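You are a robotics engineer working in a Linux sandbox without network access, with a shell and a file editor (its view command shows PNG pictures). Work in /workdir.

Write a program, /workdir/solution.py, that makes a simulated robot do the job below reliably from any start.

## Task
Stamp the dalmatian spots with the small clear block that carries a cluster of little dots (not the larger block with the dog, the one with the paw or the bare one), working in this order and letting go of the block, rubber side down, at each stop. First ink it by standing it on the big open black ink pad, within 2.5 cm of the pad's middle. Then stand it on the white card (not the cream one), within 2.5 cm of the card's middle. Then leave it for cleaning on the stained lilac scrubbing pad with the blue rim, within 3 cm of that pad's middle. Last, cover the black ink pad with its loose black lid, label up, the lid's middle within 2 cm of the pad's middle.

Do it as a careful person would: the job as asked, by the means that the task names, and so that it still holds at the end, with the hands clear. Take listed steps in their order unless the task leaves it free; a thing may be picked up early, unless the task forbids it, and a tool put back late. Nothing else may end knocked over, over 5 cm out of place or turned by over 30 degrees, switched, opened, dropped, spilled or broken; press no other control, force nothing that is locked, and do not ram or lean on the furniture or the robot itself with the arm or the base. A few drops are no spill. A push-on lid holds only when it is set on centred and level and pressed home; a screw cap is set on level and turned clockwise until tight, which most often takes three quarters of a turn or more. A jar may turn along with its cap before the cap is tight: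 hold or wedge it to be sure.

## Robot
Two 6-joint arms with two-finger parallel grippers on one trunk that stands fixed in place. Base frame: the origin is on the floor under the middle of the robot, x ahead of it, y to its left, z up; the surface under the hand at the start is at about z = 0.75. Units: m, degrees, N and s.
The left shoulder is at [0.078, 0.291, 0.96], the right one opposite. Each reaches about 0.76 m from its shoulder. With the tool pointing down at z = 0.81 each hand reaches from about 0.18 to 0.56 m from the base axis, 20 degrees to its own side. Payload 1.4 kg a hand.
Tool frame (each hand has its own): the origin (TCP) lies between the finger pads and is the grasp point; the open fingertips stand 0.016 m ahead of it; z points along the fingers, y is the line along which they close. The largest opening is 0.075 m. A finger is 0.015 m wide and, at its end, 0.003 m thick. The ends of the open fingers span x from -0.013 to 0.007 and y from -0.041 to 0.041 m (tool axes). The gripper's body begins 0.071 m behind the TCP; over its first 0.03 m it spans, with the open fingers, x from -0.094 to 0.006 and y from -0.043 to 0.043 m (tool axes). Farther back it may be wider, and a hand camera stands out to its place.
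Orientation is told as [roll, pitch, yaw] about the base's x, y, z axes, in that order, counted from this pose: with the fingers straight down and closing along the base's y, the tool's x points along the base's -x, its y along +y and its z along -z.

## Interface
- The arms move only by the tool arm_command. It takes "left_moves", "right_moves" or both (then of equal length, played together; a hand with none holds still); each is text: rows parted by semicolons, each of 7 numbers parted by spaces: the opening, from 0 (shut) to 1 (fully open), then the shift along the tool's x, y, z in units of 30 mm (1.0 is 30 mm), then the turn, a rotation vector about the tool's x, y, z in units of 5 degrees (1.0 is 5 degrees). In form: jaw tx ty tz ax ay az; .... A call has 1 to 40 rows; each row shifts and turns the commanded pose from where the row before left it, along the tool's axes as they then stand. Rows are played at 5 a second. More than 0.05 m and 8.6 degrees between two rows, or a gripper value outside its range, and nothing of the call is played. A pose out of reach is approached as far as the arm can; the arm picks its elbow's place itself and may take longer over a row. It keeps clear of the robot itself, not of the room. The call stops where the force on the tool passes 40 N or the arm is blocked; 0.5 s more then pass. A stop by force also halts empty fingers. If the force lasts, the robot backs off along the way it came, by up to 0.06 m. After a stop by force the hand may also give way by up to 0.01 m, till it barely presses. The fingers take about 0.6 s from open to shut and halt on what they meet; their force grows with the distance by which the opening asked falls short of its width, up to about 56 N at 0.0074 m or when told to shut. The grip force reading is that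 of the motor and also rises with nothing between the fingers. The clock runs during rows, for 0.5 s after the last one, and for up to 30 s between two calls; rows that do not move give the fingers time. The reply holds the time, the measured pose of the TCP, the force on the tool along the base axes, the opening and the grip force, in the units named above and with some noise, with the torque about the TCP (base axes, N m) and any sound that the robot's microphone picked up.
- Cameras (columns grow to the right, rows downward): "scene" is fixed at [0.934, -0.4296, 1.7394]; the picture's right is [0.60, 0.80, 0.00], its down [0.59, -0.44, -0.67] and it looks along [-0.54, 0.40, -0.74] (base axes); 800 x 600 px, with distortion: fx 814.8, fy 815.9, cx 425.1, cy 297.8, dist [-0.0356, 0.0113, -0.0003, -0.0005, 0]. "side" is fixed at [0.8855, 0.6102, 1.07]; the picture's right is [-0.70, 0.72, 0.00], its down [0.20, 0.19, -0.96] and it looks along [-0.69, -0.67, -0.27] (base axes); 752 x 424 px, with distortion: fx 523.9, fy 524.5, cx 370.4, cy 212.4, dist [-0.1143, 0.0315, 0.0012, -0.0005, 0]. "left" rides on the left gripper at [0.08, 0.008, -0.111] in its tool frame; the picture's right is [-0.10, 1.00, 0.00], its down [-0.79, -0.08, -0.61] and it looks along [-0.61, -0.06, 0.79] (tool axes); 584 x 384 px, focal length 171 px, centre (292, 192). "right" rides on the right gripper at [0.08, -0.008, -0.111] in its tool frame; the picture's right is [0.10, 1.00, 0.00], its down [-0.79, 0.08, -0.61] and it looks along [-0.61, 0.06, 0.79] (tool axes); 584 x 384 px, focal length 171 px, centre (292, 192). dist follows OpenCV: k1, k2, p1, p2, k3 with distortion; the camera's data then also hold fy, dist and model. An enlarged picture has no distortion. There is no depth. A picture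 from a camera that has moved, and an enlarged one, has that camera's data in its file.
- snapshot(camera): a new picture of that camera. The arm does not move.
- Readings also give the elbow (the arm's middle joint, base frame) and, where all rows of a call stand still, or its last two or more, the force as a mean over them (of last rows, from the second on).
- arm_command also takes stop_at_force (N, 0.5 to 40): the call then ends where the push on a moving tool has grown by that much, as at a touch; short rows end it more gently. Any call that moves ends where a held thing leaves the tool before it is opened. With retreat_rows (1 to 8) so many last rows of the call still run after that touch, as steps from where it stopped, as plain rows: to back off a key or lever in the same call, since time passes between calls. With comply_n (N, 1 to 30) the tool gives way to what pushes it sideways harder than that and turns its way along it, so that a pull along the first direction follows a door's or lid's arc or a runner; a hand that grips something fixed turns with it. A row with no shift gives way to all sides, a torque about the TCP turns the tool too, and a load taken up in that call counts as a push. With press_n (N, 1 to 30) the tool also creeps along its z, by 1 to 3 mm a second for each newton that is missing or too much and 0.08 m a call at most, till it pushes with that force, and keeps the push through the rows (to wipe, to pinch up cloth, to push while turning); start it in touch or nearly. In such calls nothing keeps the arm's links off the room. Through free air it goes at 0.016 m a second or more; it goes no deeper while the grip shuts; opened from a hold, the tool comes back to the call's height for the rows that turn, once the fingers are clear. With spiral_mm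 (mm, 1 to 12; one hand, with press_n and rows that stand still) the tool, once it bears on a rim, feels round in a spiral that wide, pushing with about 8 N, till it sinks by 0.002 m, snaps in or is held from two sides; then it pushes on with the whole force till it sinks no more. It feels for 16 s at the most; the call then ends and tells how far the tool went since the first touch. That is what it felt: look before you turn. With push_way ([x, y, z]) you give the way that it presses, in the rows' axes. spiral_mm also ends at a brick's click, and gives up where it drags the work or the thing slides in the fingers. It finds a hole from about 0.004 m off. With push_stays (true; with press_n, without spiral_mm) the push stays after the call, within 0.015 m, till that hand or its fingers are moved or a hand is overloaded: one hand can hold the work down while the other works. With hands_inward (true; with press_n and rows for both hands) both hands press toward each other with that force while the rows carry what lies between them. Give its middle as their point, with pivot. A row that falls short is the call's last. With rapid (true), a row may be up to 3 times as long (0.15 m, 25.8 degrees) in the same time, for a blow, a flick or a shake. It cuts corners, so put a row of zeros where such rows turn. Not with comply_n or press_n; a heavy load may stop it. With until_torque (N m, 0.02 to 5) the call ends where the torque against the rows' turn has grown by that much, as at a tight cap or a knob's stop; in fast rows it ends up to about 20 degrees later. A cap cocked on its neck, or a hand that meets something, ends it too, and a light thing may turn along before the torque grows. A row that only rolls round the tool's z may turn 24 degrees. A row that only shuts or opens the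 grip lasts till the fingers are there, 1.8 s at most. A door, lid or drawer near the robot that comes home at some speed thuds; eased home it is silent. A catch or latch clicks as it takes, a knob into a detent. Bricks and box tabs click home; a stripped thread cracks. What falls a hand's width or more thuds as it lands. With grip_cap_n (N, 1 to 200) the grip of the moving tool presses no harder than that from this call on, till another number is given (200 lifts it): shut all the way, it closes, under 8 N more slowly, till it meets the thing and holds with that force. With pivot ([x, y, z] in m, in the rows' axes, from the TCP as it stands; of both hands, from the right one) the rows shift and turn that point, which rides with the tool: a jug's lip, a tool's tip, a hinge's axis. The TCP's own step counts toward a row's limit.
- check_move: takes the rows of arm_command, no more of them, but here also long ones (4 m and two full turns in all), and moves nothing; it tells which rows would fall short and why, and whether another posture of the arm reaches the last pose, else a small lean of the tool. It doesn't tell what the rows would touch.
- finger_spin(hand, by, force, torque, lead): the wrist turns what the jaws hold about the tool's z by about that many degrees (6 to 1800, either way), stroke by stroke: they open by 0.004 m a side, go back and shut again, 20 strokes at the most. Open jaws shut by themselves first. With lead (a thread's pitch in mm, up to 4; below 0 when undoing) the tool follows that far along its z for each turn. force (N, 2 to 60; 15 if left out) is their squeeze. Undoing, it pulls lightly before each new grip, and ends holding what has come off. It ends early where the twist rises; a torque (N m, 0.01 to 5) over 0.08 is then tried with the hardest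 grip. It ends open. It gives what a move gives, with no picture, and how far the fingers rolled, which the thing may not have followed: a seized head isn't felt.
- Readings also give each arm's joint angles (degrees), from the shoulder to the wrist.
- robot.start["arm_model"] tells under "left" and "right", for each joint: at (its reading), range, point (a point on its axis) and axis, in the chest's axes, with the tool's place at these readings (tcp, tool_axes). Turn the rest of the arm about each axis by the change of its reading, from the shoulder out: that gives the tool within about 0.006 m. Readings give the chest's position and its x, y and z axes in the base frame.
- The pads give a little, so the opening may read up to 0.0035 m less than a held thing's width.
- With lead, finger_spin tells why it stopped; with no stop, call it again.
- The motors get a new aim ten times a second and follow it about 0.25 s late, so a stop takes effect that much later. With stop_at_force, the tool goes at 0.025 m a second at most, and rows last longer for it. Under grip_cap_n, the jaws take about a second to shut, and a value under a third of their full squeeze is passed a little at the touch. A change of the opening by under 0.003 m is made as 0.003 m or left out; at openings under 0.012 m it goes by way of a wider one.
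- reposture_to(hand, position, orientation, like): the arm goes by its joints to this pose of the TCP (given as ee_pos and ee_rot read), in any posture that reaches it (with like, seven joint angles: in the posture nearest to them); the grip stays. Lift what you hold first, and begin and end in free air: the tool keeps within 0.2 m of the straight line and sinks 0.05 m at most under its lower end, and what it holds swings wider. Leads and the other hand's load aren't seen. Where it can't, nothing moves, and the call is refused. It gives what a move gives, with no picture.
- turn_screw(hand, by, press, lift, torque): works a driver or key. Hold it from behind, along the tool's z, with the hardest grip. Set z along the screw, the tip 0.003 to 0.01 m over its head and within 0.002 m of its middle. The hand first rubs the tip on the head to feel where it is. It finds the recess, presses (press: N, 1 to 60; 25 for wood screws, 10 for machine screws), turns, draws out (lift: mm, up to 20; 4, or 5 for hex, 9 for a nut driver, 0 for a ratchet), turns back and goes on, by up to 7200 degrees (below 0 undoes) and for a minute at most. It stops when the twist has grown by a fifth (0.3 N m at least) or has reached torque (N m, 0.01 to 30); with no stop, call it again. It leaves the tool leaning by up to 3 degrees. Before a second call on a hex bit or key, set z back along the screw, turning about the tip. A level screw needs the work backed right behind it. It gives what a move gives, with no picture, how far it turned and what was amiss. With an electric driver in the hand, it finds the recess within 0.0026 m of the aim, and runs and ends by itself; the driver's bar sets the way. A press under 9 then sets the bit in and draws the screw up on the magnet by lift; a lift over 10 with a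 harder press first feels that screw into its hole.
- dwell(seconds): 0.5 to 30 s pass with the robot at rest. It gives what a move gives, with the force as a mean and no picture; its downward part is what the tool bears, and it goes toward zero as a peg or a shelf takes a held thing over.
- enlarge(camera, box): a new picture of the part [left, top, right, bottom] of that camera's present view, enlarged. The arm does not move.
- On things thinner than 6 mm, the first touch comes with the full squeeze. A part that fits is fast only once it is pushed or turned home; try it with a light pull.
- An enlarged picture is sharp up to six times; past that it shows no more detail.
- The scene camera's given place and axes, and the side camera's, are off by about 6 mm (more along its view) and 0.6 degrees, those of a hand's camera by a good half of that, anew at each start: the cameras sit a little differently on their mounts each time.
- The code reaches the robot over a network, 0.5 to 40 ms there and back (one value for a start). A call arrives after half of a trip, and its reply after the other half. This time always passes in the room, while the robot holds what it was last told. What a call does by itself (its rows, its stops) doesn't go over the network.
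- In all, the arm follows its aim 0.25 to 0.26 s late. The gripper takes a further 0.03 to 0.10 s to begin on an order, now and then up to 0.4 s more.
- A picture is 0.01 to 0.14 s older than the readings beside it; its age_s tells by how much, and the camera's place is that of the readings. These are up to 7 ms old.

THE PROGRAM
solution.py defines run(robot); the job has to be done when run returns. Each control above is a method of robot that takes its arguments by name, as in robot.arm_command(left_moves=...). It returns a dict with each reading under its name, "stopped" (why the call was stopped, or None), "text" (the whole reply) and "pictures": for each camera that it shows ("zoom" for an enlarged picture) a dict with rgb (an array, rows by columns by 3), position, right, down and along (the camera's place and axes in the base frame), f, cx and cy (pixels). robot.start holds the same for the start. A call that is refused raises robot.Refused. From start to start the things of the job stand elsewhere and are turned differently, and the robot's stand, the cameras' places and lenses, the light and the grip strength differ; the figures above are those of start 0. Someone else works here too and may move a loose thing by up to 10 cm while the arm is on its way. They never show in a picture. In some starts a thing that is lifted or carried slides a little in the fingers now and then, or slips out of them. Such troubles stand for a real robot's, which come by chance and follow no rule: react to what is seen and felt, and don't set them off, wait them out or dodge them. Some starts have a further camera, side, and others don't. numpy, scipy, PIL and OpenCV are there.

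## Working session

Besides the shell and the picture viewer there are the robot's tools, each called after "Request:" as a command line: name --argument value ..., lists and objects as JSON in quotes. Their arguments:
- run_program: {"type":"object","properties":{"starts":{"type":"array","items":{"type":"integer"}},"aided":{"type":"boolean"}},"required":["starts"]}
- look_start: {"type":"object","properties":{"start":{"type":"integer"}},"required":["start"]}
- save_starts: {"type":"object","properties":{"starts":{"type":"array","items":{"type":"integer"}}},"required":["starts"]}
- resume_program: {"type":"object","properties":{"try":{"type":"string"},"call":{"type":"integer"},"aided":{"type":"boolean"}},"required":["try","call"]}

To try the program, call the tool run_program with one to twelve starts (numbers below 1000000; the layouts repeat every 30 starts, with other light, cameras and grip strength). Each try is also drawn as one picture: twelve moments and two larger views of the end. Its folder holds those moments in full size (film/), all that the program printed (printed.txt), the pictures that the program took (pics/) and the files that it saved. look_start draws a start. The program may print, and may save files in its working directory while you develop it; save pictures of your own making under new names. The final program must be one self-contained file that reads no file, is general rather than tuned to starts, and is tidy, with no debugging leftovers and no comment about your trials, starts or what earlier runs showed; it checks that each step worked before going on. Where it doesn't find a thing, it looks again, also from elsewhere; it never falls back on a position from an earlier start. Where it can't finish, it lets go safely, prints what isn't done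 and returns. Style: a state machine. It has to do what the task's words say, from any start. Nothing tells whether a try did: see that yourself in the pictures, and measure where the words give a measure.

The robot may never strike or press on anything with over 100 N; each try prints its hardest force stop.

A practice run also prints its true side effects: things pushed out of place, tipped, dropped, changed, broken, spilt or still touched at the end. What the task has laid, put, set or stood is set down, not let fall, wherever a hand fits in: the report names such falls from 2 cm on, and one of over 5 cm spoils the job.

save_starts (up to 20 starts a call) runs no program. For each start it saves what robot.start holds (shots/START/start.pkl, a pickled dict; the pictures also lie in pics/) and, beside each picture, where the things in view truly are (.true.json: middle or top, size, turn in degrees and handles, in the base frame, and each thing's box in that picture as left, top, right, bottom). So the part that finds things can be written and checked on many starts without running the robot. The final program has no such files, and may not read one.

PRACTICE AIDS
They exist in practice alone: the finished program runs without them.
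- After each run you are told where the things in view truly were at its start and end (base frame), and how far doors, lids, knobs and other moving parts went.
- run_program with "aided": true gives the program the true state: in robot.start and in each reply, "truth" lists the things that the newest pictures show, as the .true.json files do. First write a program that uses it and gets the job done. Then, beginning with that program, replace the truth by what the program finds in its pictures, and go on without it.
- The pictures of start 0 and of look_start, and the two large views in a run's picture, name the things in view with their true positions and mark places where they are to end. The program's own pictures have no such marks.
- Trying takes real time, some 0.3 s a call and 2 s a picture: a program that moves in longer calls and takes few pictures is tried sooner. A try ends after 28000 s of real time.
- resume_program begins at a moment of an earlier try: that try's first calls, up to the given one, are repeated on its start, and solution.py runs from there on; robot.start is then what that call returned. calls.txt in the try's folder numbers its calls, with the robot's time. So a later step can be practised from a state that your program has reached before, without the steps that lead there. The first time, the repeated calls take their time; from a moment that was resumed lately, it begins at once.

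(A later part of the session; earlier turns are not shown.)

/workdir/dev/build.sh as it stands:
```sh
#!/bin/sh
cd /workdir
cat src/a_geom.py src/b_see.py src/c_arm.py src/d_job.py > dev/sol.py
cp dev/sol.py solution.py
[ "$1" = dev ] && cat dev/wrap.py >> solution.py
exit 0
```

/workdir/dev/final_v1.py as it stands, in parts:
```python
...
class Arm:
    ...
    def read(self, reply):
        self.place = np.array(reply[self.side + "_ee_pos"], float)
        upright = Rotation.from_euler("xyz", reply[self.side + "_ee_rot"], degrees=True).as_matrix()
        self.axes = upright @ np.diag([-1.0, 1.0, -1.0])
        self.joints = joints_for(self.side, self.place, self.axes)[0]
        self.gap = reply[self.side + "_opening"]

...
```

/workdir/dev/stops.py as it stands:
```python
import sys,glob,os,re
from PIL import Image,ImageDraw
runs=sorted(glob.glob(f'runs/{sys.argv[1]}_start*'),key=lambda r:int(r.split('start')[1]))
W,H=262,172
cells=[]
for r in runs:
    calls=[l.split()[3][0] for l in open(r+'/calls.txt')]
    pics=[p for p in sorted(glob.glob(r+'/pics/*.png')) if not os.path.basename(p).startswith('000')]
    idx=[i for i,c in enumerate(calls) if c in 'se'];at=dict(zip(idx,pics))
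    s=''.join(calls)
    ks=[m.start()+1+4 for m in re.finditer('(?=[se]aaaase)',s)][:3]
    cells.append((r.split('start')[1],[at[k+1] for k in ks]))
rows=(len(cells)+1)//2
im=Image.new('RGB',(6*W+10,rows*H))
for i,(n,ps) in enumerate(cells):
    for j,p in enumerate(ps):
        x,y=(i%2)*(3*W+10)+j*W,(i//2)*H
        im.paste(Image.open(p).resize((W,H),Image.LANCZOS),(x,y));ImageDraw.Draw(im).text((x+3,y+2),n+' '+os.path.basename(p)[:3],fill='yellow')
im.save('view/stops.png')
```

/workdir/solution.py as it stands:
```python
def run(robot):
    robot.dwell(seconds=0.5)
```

```bash
cd /workdir && sh dev/build.sh && cmp solution.py dev/final_v1.py && echo same && wc -l solution.py && python -c "import ast;ast.parse(open('solution.py').read());print('parses')" && grep -nE "open\(|pickle|truth|imwrite|\.save\(|^import|^from|print\(" solution.py; sed -n 1,30p solution.py; tail -20 solution.py
```

```text
same
1679 solution.py
parses
8:from collections import Counter, namedtuple
10:import cv2
11:import numpy as np
12:from scipy import ndimage
13:from scipy.spatial.transform import Rotation
1330:                print("Trouble:", trouble)
1487:            print("Not found:", ", ".join(sorted(unseen)))
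1669:        print("Not done:", "; ".join(step.words for step in STEPS[self.index:]))
"""Stamp with the small dotted block (ink pad, white card, scrubbing pad), then cover the ink pad.

World keeps one Kalman filter over the things' places and the errors of cameras and arms,
Eyes feeds it from pictures, Planner picks hands and grips, and Job is the state machine.
Units are metres and radians. A station is a pose of a hand: [x, y, z, yaw, tilt], where the
fingers close level and lean by tilt toward the direction yaw.
"""
from collections import Counter, namedtuple

import cv2
import numpy as np
from scipy import ndimage
from scipy.spatial.transform import Rotation

# ---------------------------------------------------------------- the robot

TABLE = 0.75
DESK = ((0.17, 0.76), (-0.48, 0.48))
SIDES = ("left", "right")
ARM_BASE = {"left": np.array([0.06, 0.3, 0.96]), "right": np.array([0.06, -0.3, 0.96])}
SHOULDER, UPPER_ARM, FOREARM, WRIST = 0.02, 0.264, 0.2523, 0.074
WRIST_TO_TCP = np.array([0.044, 0.0, 0.1663])
JOINT_LOW = np.radians([-140, -88, 0, -74, -70, -118])
JOINT_HIGH = np.radians([140, 118, 161, 101, 70, 118])
PLATE_FRONT, PLATE_TOP, COLUMN_RADIUS = 0.18, 0.865, 0.092
FULL_GAP = 0.075
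CAMERA_PLACE = np.array([0.08, 0.0, -0.111])
UP = np.array([0.0, 0.0, 1.0])

# The edge of the fully open +y finger as the hand's camera sees it: inner root, tip, outer root.
        """With the hands clear, see that the last two steps still hold."""
        self.park(*self.arms.values())
        self.index, self.way, self.reviewed = len(STEPS) - 2, None, True
        for step in STEPS[self.index:]:
            self.check_result(step)
        return self.plan

    def give_up(self):
        """Say what is left, set down what is held, and clear the hands."""
        print("Not done:", "; ".join(step.words for step in STEPS[self.index:]))
        for arm in self.arms.values():
            if arm.load:
                pose, level = arm.load.pose_at(arm.station())
                arm.move(raised(arm.station(), self.world.level(arm.load.name, pose) - level - TOUCH), 0.008)
                self.let_go(arm)
        self.park(*self.arms.values())


def run(robot):
    Job(robot).run()
```

Request:
run_program --starts '[200,201,202,203,204,205,206,207,208,209]'

```text
start 200: the program ran to its end; ended at 164 s after 145 calls; force stops 0; side effects: none; picture: runs/035_start200/film.png
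truly, at the start (base frame, m): small acrylic block middle [0.567, 0.05, 0.762], turned -55.0 degrees; black ink pad middle [0.432, -0.12, 0.757], turned -167.0 degrees; white card scrap middle [0.583, 0.161, 0.75], its own corners [[0.541, 0.215, 0.75], [0.541, 0.107, 0.75], [0.625, 0.106, 0.75], [0.625, 0.214, 0.75]], 100% lying open; stamp scrubbing pad middle [0.403, 0.228, 0.757], turned 44.0 degrees; black ink pad lid middle [0.302, -0.008, 0.755], turned -90.0 degrees; dog stamp middle [0.672, 0.049, 0.769], turned -90.0 degrees; large acrylic block middle [0.673, 0.047, 0.758], turned 90.0 degrees; stamp case lid middle [0.669, -0.265, 0.766], turned to -0.0 degrees (shut 0.0, open 178.0); stamp case middle [0.667, -0.265, 0.754], turned -90.0 degrees; bone stamp middle [0.69, -0.223, 0.756], turned -90.0 degrees; stamping platform lid middle [0.545, 0.59, 0.764], turned to -0.3 degrees (shut 0.0, open 180.0)
truly, at the end (base frame, m): small acrylic block middle [0.402, 0.229, 0.776], turned -8.0 degrees; black ink pad middle [0.433, -0.12, 0.757], turned -167.0 degrees; white card scrap middle [0.581, 0.161, 0.75], its own corners [[0.539, 0.215, 0.75], [0.539, 0.107, 0.75], [0.623, 0.107, 0.75], [0.623, 0.215, 0.75]], 100% lying open; stamp scrubbing pad middle [0.403, 0.228, 0.757], turned 44.0 degrees; black ink pad lid middle [0.433, -0.121, 0.765], turned -167.0 degrees; heat tool switch middle [0.583, -0.551, 0.806], slid to 0.0 (shut 0.0, open 0.014); heat tool middle [0.572, -0.55, 0.775], turned -90.0 degrees; stamp cleaner mister middle [0.65, -0.425, 0.799], turned -90.0 degrees; stamping platform lid middle [0.545, 0.59, 0.764], turned to -0.3 degrees (shut 0.0, open 180.0); stamping platform middle [0.549, 0.59, 0.759], turned -90.0 degrees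; woof word stamp middle [0.565, 0.585, 0.76], turned 90.0 degrees; sponge middle [0.53, -0.645, 0.766]; stamp case lid middle [0.669, -0.265, 0.766], turned to -0.0 degrees (shut 0.0, open 178.0); stamp case middle [0.667, -0.265, 0.754], turned -90.0 degrees
truly, parts that move: stamp case lid turns from 0 (shut) to 178 (open) degrees: -0 at the start, -0 to -0 on the way, -0 at the end; stamping platform lid turns from 0 (shut) to 180 (open) degrees: -0.3 at the start, -0.3 to -0.3 on the way, -0.3 at the end; mister pump head slides from 0 (shut) to 5 (open) mm: -0 at the start, -0 to -0 on the way, -0 at the end; heat tool switch slides from 0 (shut) to 14 (open) mm: 0 at the start, 0 to 0 on the way, 0 at the end

start 201: the program ran to its end; ended at 178 s after 146 calls; force stops 0; side effects: none; picture: runs/035_start201/film.png
truly, at the start (base frame, m): small acrylic block middle [0.567, -0.084, 0.762], turned 121.0 degrees; black ink pad middle [0.427, -0.075, 0.757], turned 132.0 degrees; white card scrap middle [0.583, 0.111, 0.75], its own corners [[0.541, 0.165, 0.75], [0.541, 0.057, 0.75], [0.625, 0.056, 0.75], [0.625, 0.164, 0.75]], 100% lying open; stamp scrubbing pad middle [0.329, 0.294, 0.757], turned 85.0 degrees; black ink pad lid middle [0.255, -0.113, 0.755], turned -90.0 degrees
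truly, at the end (base frame, m): small acrylic block middle [0.328, 0.295, 0.776], turned 115.0 degrees; black ink pad middle [0.428, -0.076, 0.757], turned 132.0 degrees; white card scrap middle [0.58, 0.112, 0.75], its own corners [[0.538, 0.166, 0.75], [0.538, 0.058, 0.75], [0.622, 0.058, 0.75], [0.622, 0.166, 0.75]], 100% lying open; stamp scrubbing pad middle [0.329, 0.294, 0.757], turned 85.0 degrees; black ink pad lid middle [0.428, -0.075, 0.762], turned 132.0 degrees; stamping platform lid middle [0.545, 0.54, 0.764], turned to -0.3 degrees (shut 0.0, open 180.0); stamping platform middle [0.549, 0.54, 0.759], turned -90.0 degrees; mister pump head middle [0.65, -0.475, 0.861], slid to -0.0 (shut 0.0, open 0.005); woof word stamp middle [0.565, 0.535, 0.76], turned 90.0 degrees; bowl stamp middle [0.644, -0.315, 0.756], turned -90.0 degrees; stamp cleaner mister middle [0.65, -0.475, 0.799], turned -90.0 degrees; heat tool switch middle [0.583, -0.601, 0.806], slid to 0.0 (shut 0.0, open 0.014); stamp case lid middle [0.669, -0.315, 0.766], turned to -0.0 degrees (shut 0.0, open 178.0); heat tool middle [0.572, -0.6, 0.775], turned -90.0 degrees; stamp case middle [0.667, -0.315, 0.754], turned -90.0 degrees; heart stamp middle [0.688, -0.355, 0.756], turned -90.0 degrees
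truly, parts that move: stamping platform lid turns from 0 (shut) to 180 (open) degrees: -0.3 at the start, -0.3 to -0.3 on the way, -0.3 at the end; mister pump head slides from 0 (shut) to 5 (open) mm: -0 at the start, -0 to -0 on the way, -0 at the end; heat tool switch slides from 0 (shut) to 14 (open) mm: 0 at the start, 0 to 0 on the way, 0 at the end; stamp case lid turns from 0 (shut) to 178 (open) degrees: -0 at the start, -0 to -0 on the way, -0 at the end

start 202: the program ran to its end; ended at 169 s after 144 calls; force stops 0; side effects: none; picture: runs/035_start202/film.png
truly, at the start (base frame, m): small acrylic block middle [0.597, 0.017, 0.762], turned -34.0 degrees; black ink pad middle [0.484, -0.053, 0.757], turned 159.0 degrees; white card scrap middle [0.633, 0.16, 0.75], its own corners [[0.591, 0.215, 0.75], [0.591, 0.107, 0.75], [0.675, 0.106, 0.75], [0.675, 0.214, 0.75]], 100% lying open; stamp scrubbing pad middle [0.378, 0.294, 0.757], turned -21.0 degrees; black ink pad lid middle [0.373, -0.063, 0.755], turned -90.0 degrees; dog stamp middle [0.722, 0.048, 0.769], turned -90.0 degrees; large acrylic block middle [0.723, 0.047, 0.758], turned 90.0 degrees
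truly, at the end (base frame, m): small acrylic block middle [0.379, 0.295, 0.776], turned 1.0 degrees; black ink pad middle [0.484, -0.052, 0.757], turned 159.0 degrees; white card scrap middle [0.634, 0.161, 0.75], its own corners [[0.592, 0.215, 0.75], [0.592, 0.107, 0.75], [0.676, 0.107, 0.75], [0.676, 0.215, 0.75]], 100% lying open; stamp scrubbing pad middle [0.381, 0.294, 0.757], turned -21.0 degrees; black ink pad lid middle [0.482, -0.052, 0.762], turned 158.0 degrees; heat tool switch middle [0.633, -0.551, 0.806], slid to 0.0 (shut 0.0, open 0.014); mister pump head middle [0.7, -0.425, 0.861], slid to -0.0 (shut 0.0, open 0.005); heat tool middle [0.622, -0.55, 0.775], turned -90.0 degrees; stamping platform lid middle [0.595, 0.59, 0.764], turned to -0.3 degrees (shut 0.0, open 180.0); stamp cleaner mister middle [0.7, -0.425, 0.799], turned -90.0 degrees; stamping platform middle [0.599, 0.59, 0.759], turned -90.0 degrees; woof word stamp middle [0.615, 0.585, 0.76], turned 90.0 degrees
truly, parts that move: stamping platform lid turns from 0 (shut) to 180 (open) degrees: -0.3 at the start, -0.3 to -0.3 on the way, -0.3 at the end; mister pump head slides from 0 (shut) to 5 (open) mm: -0 at the start, -0 to -0 on the way, -0 at the end; heat tool switch slides from 0 (shut) to 14 (open) mm: 0 at the start, 0 to 0 on the way, 0 at the end; stamp case lid turns from 0 (shut) to 178 (open) degrees: -0 at the start, -0 to -0 on the way, -0 at the end

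start 203: the program ran to its end; ended at 188 s after 160 calls; force stops 0; side effects: none; picture: runs/035_start203/film.png
truly, at the start (base frame, m): small acrylic block middle [0.59, -0.081, 0.762], turned -66.0 degrees; black ink pad middle [0.424, -0.026, 0.757], turned 60.0 degrees; white card scrap middle [0.583, 0.11, 0.75], its own corners [[0.541, 0.165, 0.75], [0.541, 0.057, 0.75], [0.625, 0.056, 0.75], [0.625, 0.164, 0.75]], 100% lying open; stamp scrubbing pad middle [0.396, 0.201, 0.757], turned -85.0 degrees; black ink pad lid middle [0.233, -0.16, 0.755], turned -90.0 degrees; dog stamp middle [0.672, -0.002, 0.769], turned -90.0 degrees; large acrylic block middle [0.673, -0.003, 0.758], turned 90.0 degrees; bowl stamp middle [0.644, -0.315, 0.756], turned -90.0 degrees; stamping platform lid middle [0.545, 0.54, 0.764], turned to -0.3 degrees (shut 0.0, open 180.0); stamping platform middle [0.549, 0.54, 0.759], turned -90.0 degrees; woof word stamp middle [0.565, 0.535, 0.76], turned 90.0 degrees
truly, at the end (base frame, m): small acrylic block middle [0.396, 0.203, 0.776], turned -18.0 degrees; black ink pad middle [0.424, -0.025, 0.757], turned 60.0 degrees; white card scrap middle [0.584, 0.11, 0.75], its own corners [[0.542, 0.164, 0.75], [0.542, 0.056, 0.75], [0.626, 0.056, 0.75], [0.626, 0.164, 0.75]], 100% lying open; stamp scrubbing pad middle [0.397, 0.201, 0.757], turned -85.0 degrees; black ink pad lid middle [0.422, -0.029, 0.765], turned -120.0 degrees; stamping platform lid middle [0.545, 0.54, 0.764], turned to -0.3 degrees (shut 0.0, open 180.0); stamping platform middle [0.549, 0.54, 0.759], turned -90.0 degrees; woof word stamp middle [0.565, 0.535, 0.76], turned 90.0 degrees; mister pump head middle [0.65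, -0.475, 0.861], slid to -0.0 (shut 0.0, open 0.005); bowl stamp middle [0.644, -0.315, 0.756], turned -90.0 degrees; stamp cleaner mister middle [0.65, -0.475, 0.799], turned -90.0 degrees; heat tool switch middle [0.583, -0.601, 0.806], slid to 0.0 (shut 0.0, open 0.014); stamp case lid middle [0.669, -0.315, 0.766], turned to -0.0 degrees (shut 0.0, open 178.0); heat tool middle [0.572, -0.6, 0.775], turned -90.0 degrees; stamp case middle [0.667, -0.315, 0.754], turned -90.0 degrees; heart stamp middle [0.688, -0.355, 0.756], turned -90.0 degrees
truly, parts that move: stamping platform lid turns from 0 (shut) to 180 (open) degrees: -0.3 at the start, -0.3 to -0.3 on the way, -0.3 at the end; mister pump head slides from 0 (shut) to 5 (open) mm: -0 at the start, -0 to -0 on the way, -0 at the end; heat tool switch slides from 0 (shut) to 14 (open) mm: 0 at the start, 0 to 0 on the way, 0 at the end; stamp case lid turns from 0 (shut) to 178 (open) degrees: -0 at the start, -0 to -0 on the way, -0 at the end

start 204: the program ran to its end; ended at 306 s after 250 calls; force stops 0; side effects: none; picture: runs/035_start204/film.png
truly, at the start (base frame, m): small acrylic block middle [0.516, 0.0, 0.762], turned -156.0 degrees; black ink pad middle [0.412, 0.084, 0.757], turned 17.0 degrees; white card scrap middle [0.533, 0.16, 0.75], its own corners [[0.491, 0.215, 0.75], [0.491, 0.107, 0.75], [0.575, 0.106, 0.75], [0.575, 0.214, 0.75]], 100% lying open; stamp scrubbing pad middle [0.304, 0.34, 0.757], turned -92.0 degrees; black ink pad lid middle [0.35, -0.151, 0.755], turned -90.0 degrees; heat tool switch middle [0.533, -0.551, 0.806], slid to 0.0 (shut 0.0, open 0.014); mister pump head middle [0.6, -0.425, 0.861], slid to -0.0 (shut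 0.0, open 0.005); heat tool middle [0.522, -0.55, 0.775], turned -90.0 degrees; stamp cleaner mister middle [0.6, -0.425, 0.799], turned -90.0 degrees; sponge middle [0.48, -0.645, 0.766]; stamp case lid middle [0.619, -0.265, 0.766], turned to -0.0 degrees (shut 0.0, open 178.0); stamp case middle [0.617, -0.265, 0.754], turned -90.0 degrees
truly, at the end (base frame, m): small acrylic block middle [0.303, 0.34, 0.776], turned -11.0 degrees; black ink pad middle [0.41, 0.081, 0.757], turned 18.0 degrees; white card scrap middle [0.533, 0.161, 0.75], its own corners [[0.492, 0.216, 0.75], [0.49, 0.108, 0.75], [0.574, 0.106, 0.75], [0.576, 0.214, 0.75]], 100% lying open; stamp scrubbing pad middle [0.306, 0.341, 0.757], turned -93.0 degrees; black ink pad lid middle [0.409, 0.082, 0.765], turned -162.0 degrees; mister pump head middle [0.6, -0.425, 0.861], slid to -0.0 (shut 0.0, open 0.005); heat tool switch middle [0.533, -0.551, 0.806], slid to 0.0 (shut 0.0, open 0.014); stamp cleaner mister middle [0.6, -0.425, 0.799], turned -90.0 degrees; heat tool middle [0.522, -0.55, 0.775], turned -90.0 degrees; stamping platform lid middle [0.495, 0.59, 0.764], turned to -0.3 degrees (shut 0.0, open 180.0); stamping platform middle [0.499, 0.59, 0.759], turned -90.0 degrees; woof word stamp middle [0.515, 0.585, 0.76], turned 90.0 degrees; stamp case lid middle [0.619, -0.265, 0.766], turned to -0.0 degrees (shut 0.0, open 178.0); stamp case middle [0.617, -0.265, 0.754], turned -90.0 degrees; sponge middle [0.48, -0.645, 0.766]
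truly, parts that move: heat tool switch slides from 0 (shut) to 14 (open) mm: 0 at the start, 0 to 0 on the way, 0 at the end; mister pump head slides from 0 (shut) to 5 (open) mm: -0 at the start, -0 to -0 on the way, -0 at the end; stamp case lid turns from 0 (shut) to 178 (open) degrees: -0 at the start, -0 to -0 on the way, -0 at the end; stamping platform lid turns from 0 (shut) to 180 (open) degrees: -0.3 at the start, -0.3 to -0.3 on the way, -0.3 at the end
Trouble: stopped in row 9 (left hand): the held thing left the tool; the commanded pose is now the measured one
Trouble: stopped in row 9 (left hand): the held thing left the tool; the commanded pose is now the measured one

start 205: the program ran to its end; ended at 170 s after 148 calls; force stops 0; side effects: none; picture: runs/035_start205/film.png
truly, at the start (base frame, m): small acrylic block middle [0.62, -0.008, 0.762], turned -12.0 degrees; black ink pad middle [0.492, -0.106, 0.757], turned 94.0 degrees; white card scrap middle [0.633, 0.11, 0.75], its own corners [[0.591, 0.165, 0.75], [0.591, 0.057, 0.75], [0.675, 0.056, 0.75], [0.675, 0.164, 0.75]], 100% lying open; stamp scrubbing pad middle [0.374, 0.266, 0.757], turned -107.0 degrees; black ink pad lid middle [0.45, -0.276, 0.755], turned -90.0 degrees; dog stamp middle [0.722, -0.002, 0.769], turned -90.0 degrees; large acrylic block middle [0.723, -0.003, 0.758], turned 90.0 degrees
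truly, at the end (base frame, m): small acrylic block middle [0.375, 0.265, 0.776], turned -54.0 degrees; black ink pad middle [0.496, -0.108, 0.757], turned 93.0 degrees; white card scrap middle [0.63, 0.112, 0.75], its own corners [[0.588, 0.166, 0.75], [0.588, 0.058, 0.75], [0.672, 0.058, 0.75], [0.672, 0.166, 0.75]], 100% lying open; stamp scrubbing pad middle [0.376, 0.266, 0.757], turned -106.0 degrees; black ink pad lid middle [0.496, -0.108, 0.762], turned -87.0 degrees; stamping platform lid middle [0.595, 0.54, 0.764], turned to -0.3 degrees (shut 0.0, open 180.0); stamping platform middle [0.599, 0.54, 0.759], turned -90.0 degrees; woof word stamp middle [0.615, 0.535, 0.76], turned 90.0 degrees; mister pump head middle [0.7, -0.475, 0.861], slid to -0.0 (shut 0.0, open 0.005); bowl stamp middle [0.694, -0.315, 0.756], turned -90.0 degrees
truly, parts that move: stamping platform lid turns from 0 (shut) to 180 (open) degrees: -0.3 at the start, -0.3 to -0.3 on the way, -0.3 at the end; mister pump head slides from 0 (shut) to 5 (open) mm: -0 at the start, -0 to -0 on the way, -0 at the end; heat tool switch slides from 0 (shut) to 14 (open) mm: 0 at the start, 0 to 0 on the way, 0 at the end; stamp case lid turns from 0 (shut) to 178 (open) degrees: -0 at the start, -0 to -0 on the way, -0 at the end

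start 206: the program ran to its end; ended at 171 s after 144 calls; force stops 0; side effects: none; picture: runs/035_start206/film.png
truly, at the start (base frame, m): small acrylic block middle [0.495, 0.048, 0.762], turned -134.0 degrees; black ink pad middle [0.554, -0.07, 0.757], turned 12.0 degrees; white card scrap middle [0.583, 0.16, 0.75], its own corners [[0.541, 0.215, 0.75], [0.541, 0.107, 0.75], [0.625, 0.106, 0.75], [0.625, 0.214, 0.75]], 100% lying open; stamp scrubbing pad middle [0.419, 0.234, 0.757], turned 98.0 degrees; black ink pad lid middle [0.232, -0.154, 0.755], turned -90.0 degrees; bowl stamp middle [0.644, -0.265, 0.756], turned -90.0 degrees; dog stamp middle [0.672, 0.048, 0.769], turned -90.0 degrees; stamp case lid middle [0.669, -0.265, 0.766], turned to -0.0 degrees (shut 0.0, open 178.0); large acrylic block middle [0.673, 0.047, 0.758], turned 90.0 degrees; stamp case middle [0.667, -0.265, 0.754], turned -90.0 degrees; bone stamp middle [0.69, -0.223, 0.756], turned -90.0 degrees
truly, at the end (base frame, m): small acrylic block middle [0.418, 0.234, 0.776], turned -97.0 degrees; black ink pad middle [0.557, -0.072, 0.757], turned 12.0 degrees; white card scrap middle [0.579, 0.15, 0.75], its own corners [[0.535, 0.202, 0.75], [0.539, 0.094, 0.75], [0.623, 0.098, 0.75], [0.619, 0.206, 0.75]], 100% lying open; stamp scrubbing pad middle [0.419, 0.234, 0.757], turned 98.0 degrees; black ink pad lid middle [0.557, -0.073, 0.762], turned -169.0 degrees; mister pump head middle [0.65, -0.425, 0.861], slid to -0.0 (shut 0.0, open 0.005); heat tool switch middle [0.583, -0.551, 0.806], slid to 0.0 (shut 0.0, open 0.014); heat tool middle [0.572, -0.55, 0.775], turned -90.0 degrees; stamp cleaner mister middle [0.65, -0.425, 0.799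], turned -90.0 degrees; stamping platform lid middle [0.545, 0.59, 0.764], turned to -0.3 degrees (shut 0.0, open 180.0); stamping platform middle [0.549, 0.59, 0.759], turned -90.0 degrees; bowl stamp middle [0.644, -0.265, 0.756], turned -90.0 degrees; woof word stamp middle [0.565, 0.585, 0.76], turned 90.0 degrees; sponge middle [0.53, -0.645, 0.766]; stamp case lid middle [0.669, -0.265, 0.766], turned to -0.0 degrees (shut 0.0, open 178.0); stamp case middle [0.667, -0.265, 0.754], turned -90.0 degrees
truly, parts that move: stamp case lid turns from 0 (shut) to 178 (open) degrees: -0 at the start, -0 to -0 on the way, -0 at the end; stamping platform lid turns from 0 (shut) to 180 (open) degrees: -0.3 at the start, -0.3 to -0.3 on the way, -0.3 at the end; mister pump head slides from 0 (shut) to 5 (open) mm: -0 at the start, -0 to -0 on the way, -0 at the end; heat tool switch slides from 0 (shut) to 14 (open) mm: 0 at the start, 0 to 0 on the way, 0 at the end

start 207: the program ran to its end; ended at 184 s after 150 calls; force stops 0; side effects: none; picture: runs/035_start207/film.png
truly, at the start (base frame, m): small acrylic block middle [0.569, -0.011, 0.762], turned 38.0 degrees; black ink pad middle [0.412, 0.102, 0.757], turned 2.0 degrees; white card scrap middle [0.583, 0.161, 0.75], its own corners [[0.541, 0.215, 0.75], [0.541, 0.107, 0.75], [0.625, 0.106, 0.75], [0.625, 0.214, 0.75]], 100% lying open; stamp scrubbing pad middle [0.309, 0.286, 0.757], turned -155.0 degrees; black ink pad lid middle [0.307, -0.239, 0.755], turned -90.0 degrees; bowl stamp middle [0.644, -0.265, 0.756], turned -90.0 degrees; stamp case lid middle [0.669, -0.265, 0.766], turned to -0.0 degrees (shut 0.0, open 178.0); stamp case middle [0.667, -0.265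, 0.754], turned -90.0 degrees; bone stamp middle [0.69, -0.223, 0.756], turned -90.0 degrees; dog stamp middle [0.672, 0.049, 0.769], turned -90.0 degrees; large acrylic block middle [0.673, 0.047, 0.758], turned 90.0 degrees; heart stamp middle [0.688, -0.305, 0.756], turned -90.0 degrees; stamping platform lid middle [0.545, 0.59, 0.764], turned to -0.3 degrees (shut 0.0, open 180.0); stamping platform middle [0.549, 0.59, 0.759], turned -90.0 degrees; woof word stamp middle [0.565, 0.585, 0.76], turned 90.0 degrees; mister pump head middle [0.65, -0.425, 0.861], slid to -0.0 (shut 0.0, open 0.005)
truly, at the end (base frame, m): small acrylic block middle [0.307, 0.287, 0.776], turned 19.0 degrees; black ink pad middle [0.463, 0.065, 0.757], turned 2.0 degrees; white card scrap middle [0.582, 0.16, 0.75], its own corners [[0.541, 0.215, 0.75], [0.54, 0.107, 0.75], [0.624, 0.106, 0.75], [0.625, 0.214, 0.75]], 100% lying open; stamp scrubbing pad middle [0.309, 0.286, 0.757], turned -155.0 degrees; black ink pad lid middle [0.467, 0.065, 0.765], turned -177.0 degrees; mister pump head middle [0.65, -0.425, 0.861], slid to -0.0 (shut 0.0, open 0.005); heat tool switch middle [0.583, -0.551, 0.806], slid to 0.0 (shut 0.0, open 0.014); heat tool middle [0.572, -0.55, 0.775], turned -90.0 degrees; stamp cleaner mister middle [0.65, -0.425, 0.799], turned -90.0 degrees; stamping platform lid middle [0.545, 0.59, 0.764], turned to -0.3 degrees (shut 0.0, open 180.0); stamping platform middle [0.549, 0.59, 0.759], turned -90.0 degrees; bowl stamp middle [0.644, -0.265, 0.756], turned -90.0 degrees; woof word stamp middle [0.565, 0.585, 0.76], turned 90.0 degrees; sponge middle [0.53, -0.645, 0.766]; stamp case lid middle [0.669, -0.265, 0.766], turned to -0.0 degrees (shut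 0.0, open 178.0); stamp case middle [0.667, -0.265, 0.754], turned -90.0 degrees
truly, parts that move: stamp case lid turns from 0 (shut) to 178 (open) degrees: -0 at the start, -0 to -0 on the way, -0 at the end; stamping platform lid turns from 0 (shut) to 180 (open) degrees: -0.3 at the start, -0.3 to -0.3 on the way, -0.3 at the end; mister pump head slides from 0 (shut) to 5 (open) mm: -0 at the start, -0 to -0 on the way, -0 at the end; heat tool switch slides from 0 (shut) to 14 (open) mm: 0 at the start, 0 to 0 on the way, 0 at the end

start 208: the program ran to its end; ended at 179 s after 151 calls; force stops 0; side effects: none; picture: runs/035_start208/film.png
truly, at the start (base frame, m): small acrylic block middle [0.57, -0.068, 0.762], turned 24.0 degrees; black ink pad middle [0.449, -0.054, 0.757], turned 46.0 degrees; white card scrap middle [0.633, 0.11, 0.75], its own corners [[0.591, 0.165, 0.75], [0.591, 0.057, 0.75], [0.675, 0.056, 0.75], [0.675, 0.164, 0.75]], 100% lying open; stamp scrubbing pad middle [0.411, 0.251, 0.757], turned -20.0 degrees; black ink pad lid middle [0.468, -0.192, 0.755], turned -90.0 degrees; dog stamp middle [0.722, -0.002, 0.769], turned -90.0 degrees; large acrylic block middle [0.723, -0.003, 0.758], turned 90.0 degrees
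truly, at the end (base frame, m): small acrylic block middle [0.412, 0.252, 0.776], turned 85.0 degrees; black ink pad middle [0.45, -0.054, 0.757], turned 46.0 degrees; white card scrap middle [0.632, 0.11, 0.75], its own corners [[0.59, 0.164, 0.75], [0.591, 0.056, 0.75], [0.675, 0.056, 0.75], [0.674, 0.164, 0.75]], 100% lying open; stamp scrubbing pad middle [0.415, 0.25, 0.757], turned -20.0 degrees; black ink pad lid middle [0.446, -0.057, 0.765], turned -134.0 degrees; stamping platform lid middle [0.595, 0.54, 0.764], turned to -0.3 degrees (shut 0.0, open 180.0); stamping platform middle [0.599, 0.54, 0.759], turned -90.0 degrees; woof word stamp middle [0.615, 0.535, 0.76], turned 90.0 degrees; mister pump head middle [0.7, -0.475, 0.861], slid to -0.0 (shut 0.0, open 0.005); heat tool switch middle [0.633, -0.601, 0.806], slid to 0.0 (shut 0.0, open 0.014); bowl stamp middle [0.694, -0.315, 0.756], turned -90.0 degrees
truly, parts that move: stamping platform lid turns from 0 (shut) to 180 (open) degrees: -0.3 at the start, -0.3 to -0.3 on the way, -0.3 at the end; mister pump head slides from 0 (shut) to 5 (open) mm: -0 at the start, -0 to -0 on the way, -0 at the end; heat tool switch slides from 0 (shut) to 14 (open) mm: 0 at the start, 0 to 0 on the way, 0 at the end; stamp case lid turns from 0 (shut) to 178 (open) degrees: -0 at the start, -0 to -0 on the way, -0 at the end

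start 209: the program ran to its end; ended at 195 s after 168 calls; force stops 0; side effects: none; picture: runs/035_start209/film.png
truly, at the start (base frame, m): small acrylic block middle [0.487, -0.135, 0.762], turned -25.0 degrees; black ink pad middle [0.303, -0.014, 0.757], turned 27.0 degrees; white card scrap middle [0.533, 0.06, 0.75], its own corners [[0.491, 0.115, 0.75], [0.491, 0.007, 0.75], [0.575, 0.006, 0.75], [0.575, 0.114, 0.75]], 100% lying open; stamp scrubbing pad middle [0.253, 0.178, 0.757], turned 157.0 degrees; black ink pad lid middle [0.324, -0.373, 0.755], turned -90.0 degrees; bowl stamp middle [0.594, -0.365, 0.756], turned -90.0 degrees; stamp case lid middle [0.619, -0.365, 0.766], turned to -0.0 degrees (shut 0.0, open 178.0); stamp case middle [0.617, -0.365, 0.754], turned -90.0 degrees; bone stamp middle [0.64, -0.323, 0.756], turned -90.0 degrees; dog stamp middle [0.622, -0.052, 0.769], turned -90.0 degrees; mister pump head middle [0.6, -0.525, 0.861], slid to -0.0 (shut 0.0, open 0.005); large acrylic block middle [0.623, -0.053, 0.758], turned 90.0 degrees; heart stamp middle [0.638, -0.405, 0.756], turned -90.0 degrees
truly, at the end (base frame, m): small acrylic block middle [0.251, 0.18, 0.776], turned -15.0 degrees; black ink pad middle [0.303, -0.014, 0.757], turned 27.0 degrees; white card scrap middle [0.532, 0.062, 0.75], its own corners [[0.491, 0.117, 0.75], [0.489, 0.009, 0.75], [0.573, 0.007, 0.75], [0.575, 0.115, 0.75]], 100% lying open; stamp scrubbing pad middle [0.253, 0.178, 0.757], turned 157.0 degrees; black ink pad lid middle [0.302, -0.013, 0.765], turned 27.0 degrees; stamping platform lid middle [0.495, 0.49, 0.764], turned to -0.3 degrees (shut 0.0, open 180.0); stamping platform middle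 [0.499, 0.49, 0.759], turned -90.0 degrees; woof word stamp middle [0.515, 0.485, 0.76], turned 90.0 degrees; bowl stamp middle [0.594, -0.365, 0.756], turned -90.0 degrees; mister pump head middle [0.6, -0.525, 0.861], slid to -0.0 (shut 0.0, open 0.005); stamp case lid middle [0.619, -0.365, 0.766], turned to -0.0 degrees (shut 0.0, open 178.0); stamp case middle [0.617, -0.365, 0.754], turned -90.0 degrees; stamp cleaner mister middle [0.6, -0.525, 0.799], turned -90.0 degrees; bone stamp middle [0.64, -0.323, 0.756], turned -90.0 degrees; heart stamp middle [0.638, -0.405, 0.756], turned -90.0 degrees; heat tool switch middle [0.533, -0.651, 0.806], slid to 0.0 (shut 0.0, open 0.014)
truly, parts that move: stamp case lid turns from 0 (shut) to 178 (open) degrees: -0 at the start, -0 to -0 on the way, -0 at the end; mister pump head slides from 0 (shut) to 5 (open) mm: -0 at the start, -0 to -0 on the way, -0 at the end; stamping platform lid turns from 0 (shut) to 180 (open) degrees: -0.3 at the start, -0.3 to -0.3 on the way, -0.3 at the end; heat tool switch slides from 0 (shut) to 14 (open) mm: 0 at the start, 0 to 0 on the way, 0 at the end
Trouble: stopped in row 6 (left hand): the held thing left the tool; the commanded pose is now the measured one
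```

```bash
cd /workdir && cmp solution.py dev/final_v1.py && echo same; python - <<'E'
import glob,re
for r in sorted(glob.glob('runs/035_start*')):
    L=[l.rstrip() for l in open(r+'/calls.txt')]
    s=''.join(l.split()[3][0] for l in L)
    ks=[m.start()+1+4 for m in re.finditer('(?=[se]aaaase)',s)]
    print(r,len(L),[(L[k-1].split()[0],L[k-1].split()[1]) for k in ks], repr(open(r+'/printed.txt').read()[:200]))
    if r[-3:] in('204','209'): print(s)
E
python dev/stops.py 035; sed -n 1300,1345p solution.py
```

```text
same
runs/035_start200 145 [('42', '46.4'), ('69', '79.0'), ('97', '110.0')] ''
runs/035_start201 146 [('48', '56.4'), ('74', '93.5'), ('101', '126.1')] ''
runs/035_start202 144 [('46', '53.4'), ('72', '86.2'), ('98', '116.3')] ''
runs/035_start203 160 [('48', '57.9'), ('78', '98.2'), ('102', '125.4')] ''
runs/035_start204 250 [('48', '61.2'), ('73', '96.4'), ('206', '252.2')] 'Trouble: stopped in row 9 (left hand): the held thing left the tool; the commanded pose is now the measured one\nTrouble: stopped in row 9 (left hand): the held thing left the tool; the commanded pose '
ssaeaeaeaessssssssseeeeeeeeaseaseaaaaaaasaasaaaasesaaseaseaaaaaaaasasaaaasesaseaseaaaaaaaaaaaaaassseaseaseaaaaaaaaaaassseasesesesessseseaassssseeeeeeeeeeeseeeeeeeeeeeeasseaseseseseaseseseseaaaaaaaaaasasaaaasesaaasaasasaaaaaaaaasasseaaaaaaaaaseaasesse
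runs/035_start205 148 [('50', '56.4'), ('75', '88.7'), ('101', '119.8')] ''
runs/035_start206 144 [('40', '40.1'), ('70', '83.9'), ('95', '113.3')] ''
runs/035_start207 150 [('47', '57.1'), ('74', '92.8'), ('104', '128.1')] ''
runs/035_start208 151 [('52', '61.6'), ('84', '106.3'), ('110', '136.9')] ''
runs/035_start209 168 [('48', '57.0'), ('78', '94.9'), ('124', '145.8')] 'Trouble: stopped in row 6 (left hand): the held thing left the tool; the commanded pose is now the measured one\n'
ssaeaeaeaessssssssseeeeeeeeaseaseaaaaaaaasasaaaasesesesaaseaseaaaaaaaasaasaaaasesaseaseaaaaaaaaaaaassseaseaseaaaaaaaasasaaaasesaaasaasasaaaaaaassasssseaaaaaaaaseaasesse
class Job:
    """The state machine: each state is a method that returns the next one."""

    PARKED = {"left": np.array([0.3, 0.35, 0.97, np.radians(-25), np.radians(20)]),
              "right": np.array([0.3, -0.35, 0.97, np.radians(25), np.radians(20)])}
    LOOKOUTS = [np.array([x, y]) for y in (-0.12, 0.12, -0.34, 0.34) for x in (0.58, 0.36)]
    MOST_TRIES, MOST_TROUBLES = 14, 20

    def __init__(self, robot):
        self.robot = robot
        self.world = World()
        self.arms = {}
        self.arms.update({side: Arm(robot, side, self.world, self.arms) for side in SIDES})
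        self.eyes = Eyes(robot, self.world, self.arms)
        self.planner = Planner(self.world, self.arms)
        self.index = 0
        self.way = None
        self.planned = {}
        self.missed_at = {}
        self.sighted = self.taken_at = None
        self.laid, self.pressed, self.groped = set(), set(), set()
        self.tries, self.layings = Counter(), Counter()
        self.reviewed = False

    def run(self):
        state, troubles = self.survey, 0
        while state:
            try:
                state = state()
            except (Interrupted, self.robot.Refused, np.linalg.LinAlgError, cv2.error) as trouble:
                print("Trouble:", trouble)
                troubles += 1
                if state == self.give_up:
                    return
                state = self.recover if troubles < self.MOST_TROUBLES else self.give_up

    # ------------------------------------------------------------ helpers

    @property
    def step(self):
        return STEPS[self.index]

    @property
    def arm(self):
        return self.arms[self.way.side]
```

View /workdir/runs/035_start204/film.png

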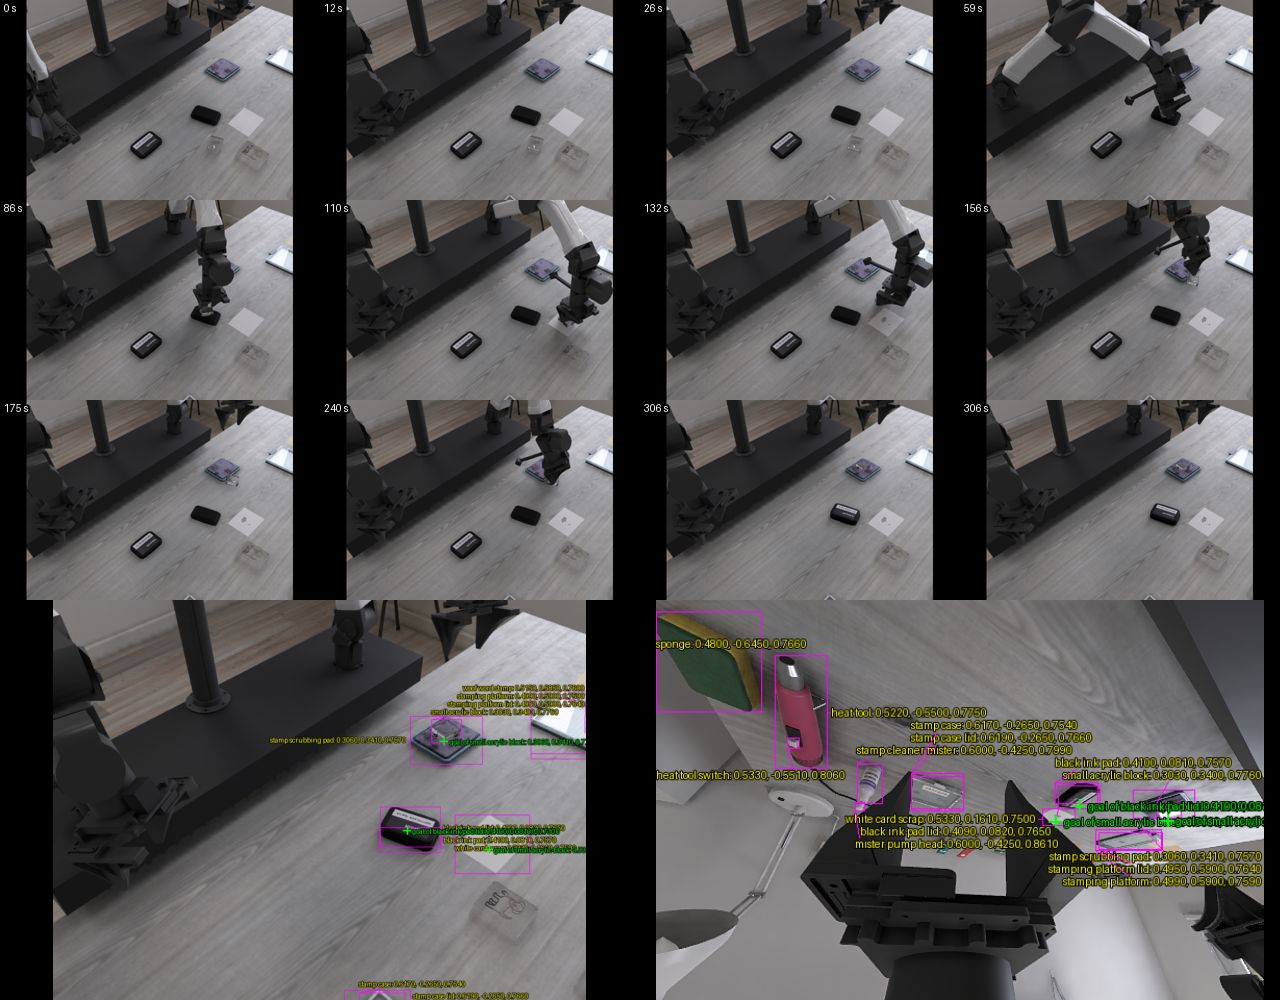

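View /workdir/view/stops.png

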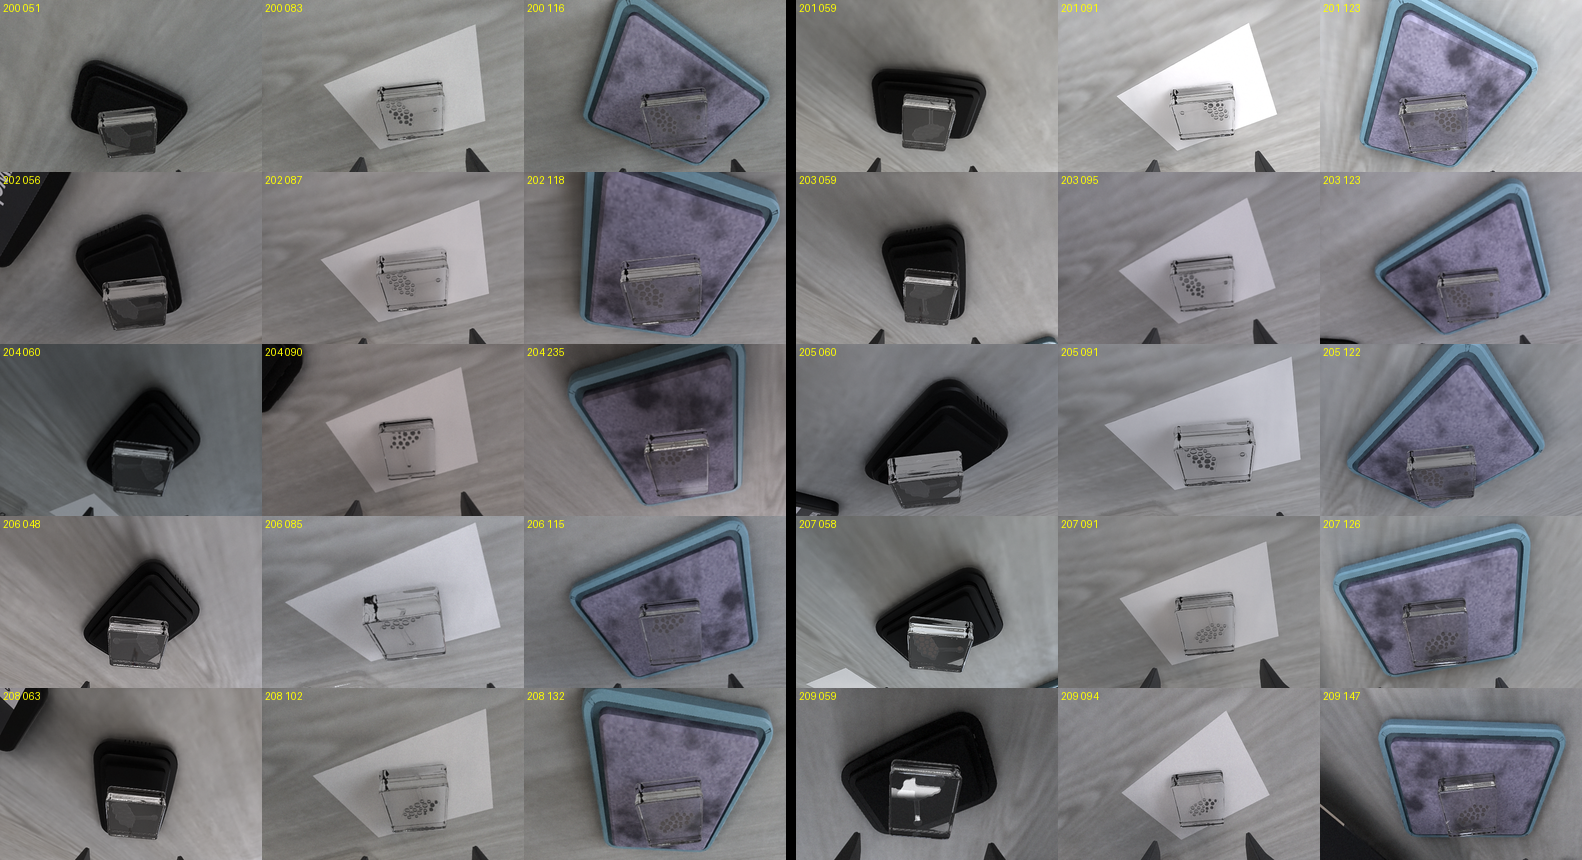

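```bash
cd /workdir && printf 'def run(robot):\n    robot.dwell(seconds=0.5)\n' > solution.py
```

```text
(no output)
```

Request:
resume_program --try "035_start200" --call 42

```text
start 200: the program ran to its end; ended at 47 s after 1 calls; force stops 0; side effects: none; picture: runs/036_start200/film.png
truly, at the start (base frame, m): small acrylic block middle [0.567, 0.05, 0.762], turned -55.0 degrees; black ink pad middle [0.432, -0.12, 0.757], turned -167.0 degrees; white card scrap middle [0.583, 0.161, 0.75], its own corners [[0.541, 0.215, 0.75], [0.541, 0.107, 0.75], [0.625, 0.106, 0.75], [0.625, 0.214, 0.75]], 100% lying open; stamp scrubbing pad middle [0.403, 0.228, 0.757], turned 44.0 degrees; black ink pad lid middle [0.302, -0.008, 0.755], turned -90.0 degrees; dog stamp middle [0.672, 0.049, 0.769], turned -90.0 degrees; large acrylic block middle [0.673, 0.047, 0.758], turned 90.0 degrees; stamp case lid middle [0.669, -0.265, 0.766], turned to -0.0 degrees (shut 0.0, open 178.0); stamp case middle [0.667, -0.265, 0.754], turned -90.0 degrees; bone stamp middle [0.69, -0.223, 0.756], turned -90.0 degrees; stamping platform lid middle [0.545, 0.59, 0.764], turned to -0.3 degrees (shut 0.0, open 180.0)
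truly, at the end (base frame, m): small acrylic block middle [0.434, -0.123, 0.777], turned -46.0 degrees; black ink pad middle [0.433, -0.12, 0.757], turned -167.0 degrees; white card scrap middle [0.583, 0.161, 0.75], its own corners [[0.541, 0.215, 0.75], [0.541, 0.107, 0.75], [0.625, 0.106, 0.75], [0.625, 0.214, 0.75]], 100% lying open; stamp scrubbing pad middle [0.403, 0.228, 0.757], turned 44.0 degrees; black ink pad lid middle [0.302, -0.008, 0.755], turned -90.0 degrees; stamp case lid middle [0.669, -0.265, 0.766], turned to -0.0 degrees (shut 0.0, open 178.0); bone stamp middle [0.69, -0.223, 0.756], turned -90.0 degrees; stamp case middle [0.667, -0.265, 0.754], turned -90.0 degrees; dog stamp middle [0.672, 0.049, 0.769], turned -90.0 degrees; large acrylic block middle [0.673, 0.047, 0.758], turned 90.0 degrees; mister pump head middle [0.65, -0.425, 0.861], slid to -0.0 (shut 0.0, open 0.005); heat tool switch middle [0.583, -0.551, 0.806], slid to 0.0 (shut 0.0, open 0.014); stamp cleaner mister middle [0.65, -0.425, 0.799], turned -90.0 degrees; heat tool middle [0.572, -0.55, 0.775], turned -90.0 degrees; long acrylic block middle [0.836, -0.06, 0.758], turned -96.0 degrees; sponge middle [0.53, -0.645, 0.766]
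truly, parts that move: stamp case lid turns from 0 (shut) to 178 (open) degrees: -0 at the start, -0 to -0 on the way, -0 at the end; stamping platform lid turns from 0 (shut) to 180 (open) degrees: -0.3 at the start, -0.3 to -0.3 on the way, -0.3 at the end; mister pump head slides from 0 (shut) to 5 (open) mm: -0 at the start, -0 to -0 on the way, -0 at the end; heat tool switch slides from 0 (shut) to 14 (open) mm: 0 at the start, 0 to 0 on the way, 0 at the end
```

Request:
resume_program --try "035_start201" --call 48

```text
start 201: the program ran to its end; ended at 57 s after 1 calls; force stops 0; side effects: none; picture: runs/037_start201/film.png
truly, at the start (base frame, m): small acrylic block middle [0.567, -0.084, 0.762], turned 121.0 degrees; black ink pad middle [0.427, -0.075, 0.757], turned 132.0 degrees; white card scrap middle [0.583, 0.111, 0.75], its own corners [[0.541, 0.165, 0.75], [0.541, 0.057, 0.75], [0.625, 0.056, 0.75], [0.625, 0.164, 0.75]], 100% lying open; stamp scrubbing pad middle [0.329, 0.294, 0.757], turned 85.0 degrees; black ink pad lid middle [0.255, -0.113, 0.755], turned -90.0 degrees
truly, at the end (base frame, m): small acrylic block middle [0.427, -0.075, 0.777], turned 132.0 degrees; black ink pad middle [0.427, -0.075, 0.757], turned 132.0 degrees; white card scrap middle [0.583, 0.111, 0.75], its own corners [[0.541, 0.165, 0.75], [0.541, 0.057, 0.75], [0.625, 0.056, 0.75], [0.625, 0.164, 0.75]], 100% lying open; stamp scrubbing pad middle [0.329, 0.294, 0.757], turned 85.0 degrees; black ink pad lid middle [0.255, -0.113, 0.755], turned -90.0 degrees; dog stamp middle [0.672, -0.001, 0.769], turned -90.0 degrees; large acrylic block middle [0.673, -0.003, 0.758], turned 90.0 degrees; bowl stamp middle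 [0.644, -0.315, 0.756], turned -90.0 degrees; bone stamp middle [0.69, -0.273, 0.756], turned -90.0 degrees; stamp case lid middle [0.669, -0.315, 0.766], turned to -0.0 degrees (shut 0.0, open 178.0); stamp case middle [0.667, -0.315, 0.754], turned -90.0 degrees; stamping platform lid middle [0.545, 0.54, 0.764], turned to -0.3 degrees (shut 0.0, open 180.0); stamping platform middle [0.549, 0.54, 0.759], turned -90.0 degrees; woof word stamp middle [0.565, 0.535, 0.76], turned 90.0 degrees; heart stamp middle [0.688, -0.355, 0.756], turned -90.0 degrees; paw stamp middle [0.833, -0.025, 0.769], turned -90.0 degrees
truly, parts that move: stamping platform lid turns from 0 (shut) to 180 (open) degrees: -0.3 at the start, -0.3 to -0.3 on the way, -0.3 at the end; mister pump head slides from 0 (shut) to 5 (open) mm: -0 at the start, -0 to -0 on the way, -0 at the end; heat tool switch slides from 0 (shut) to 14 (open) mm: 0 at the start, 0 to 0 on the way, 0 at the end; stamp case lid turns from 0 (shut) to 178 (open) degrees: -0 at the start, -0 to -0 on the way, -0 at the end
```

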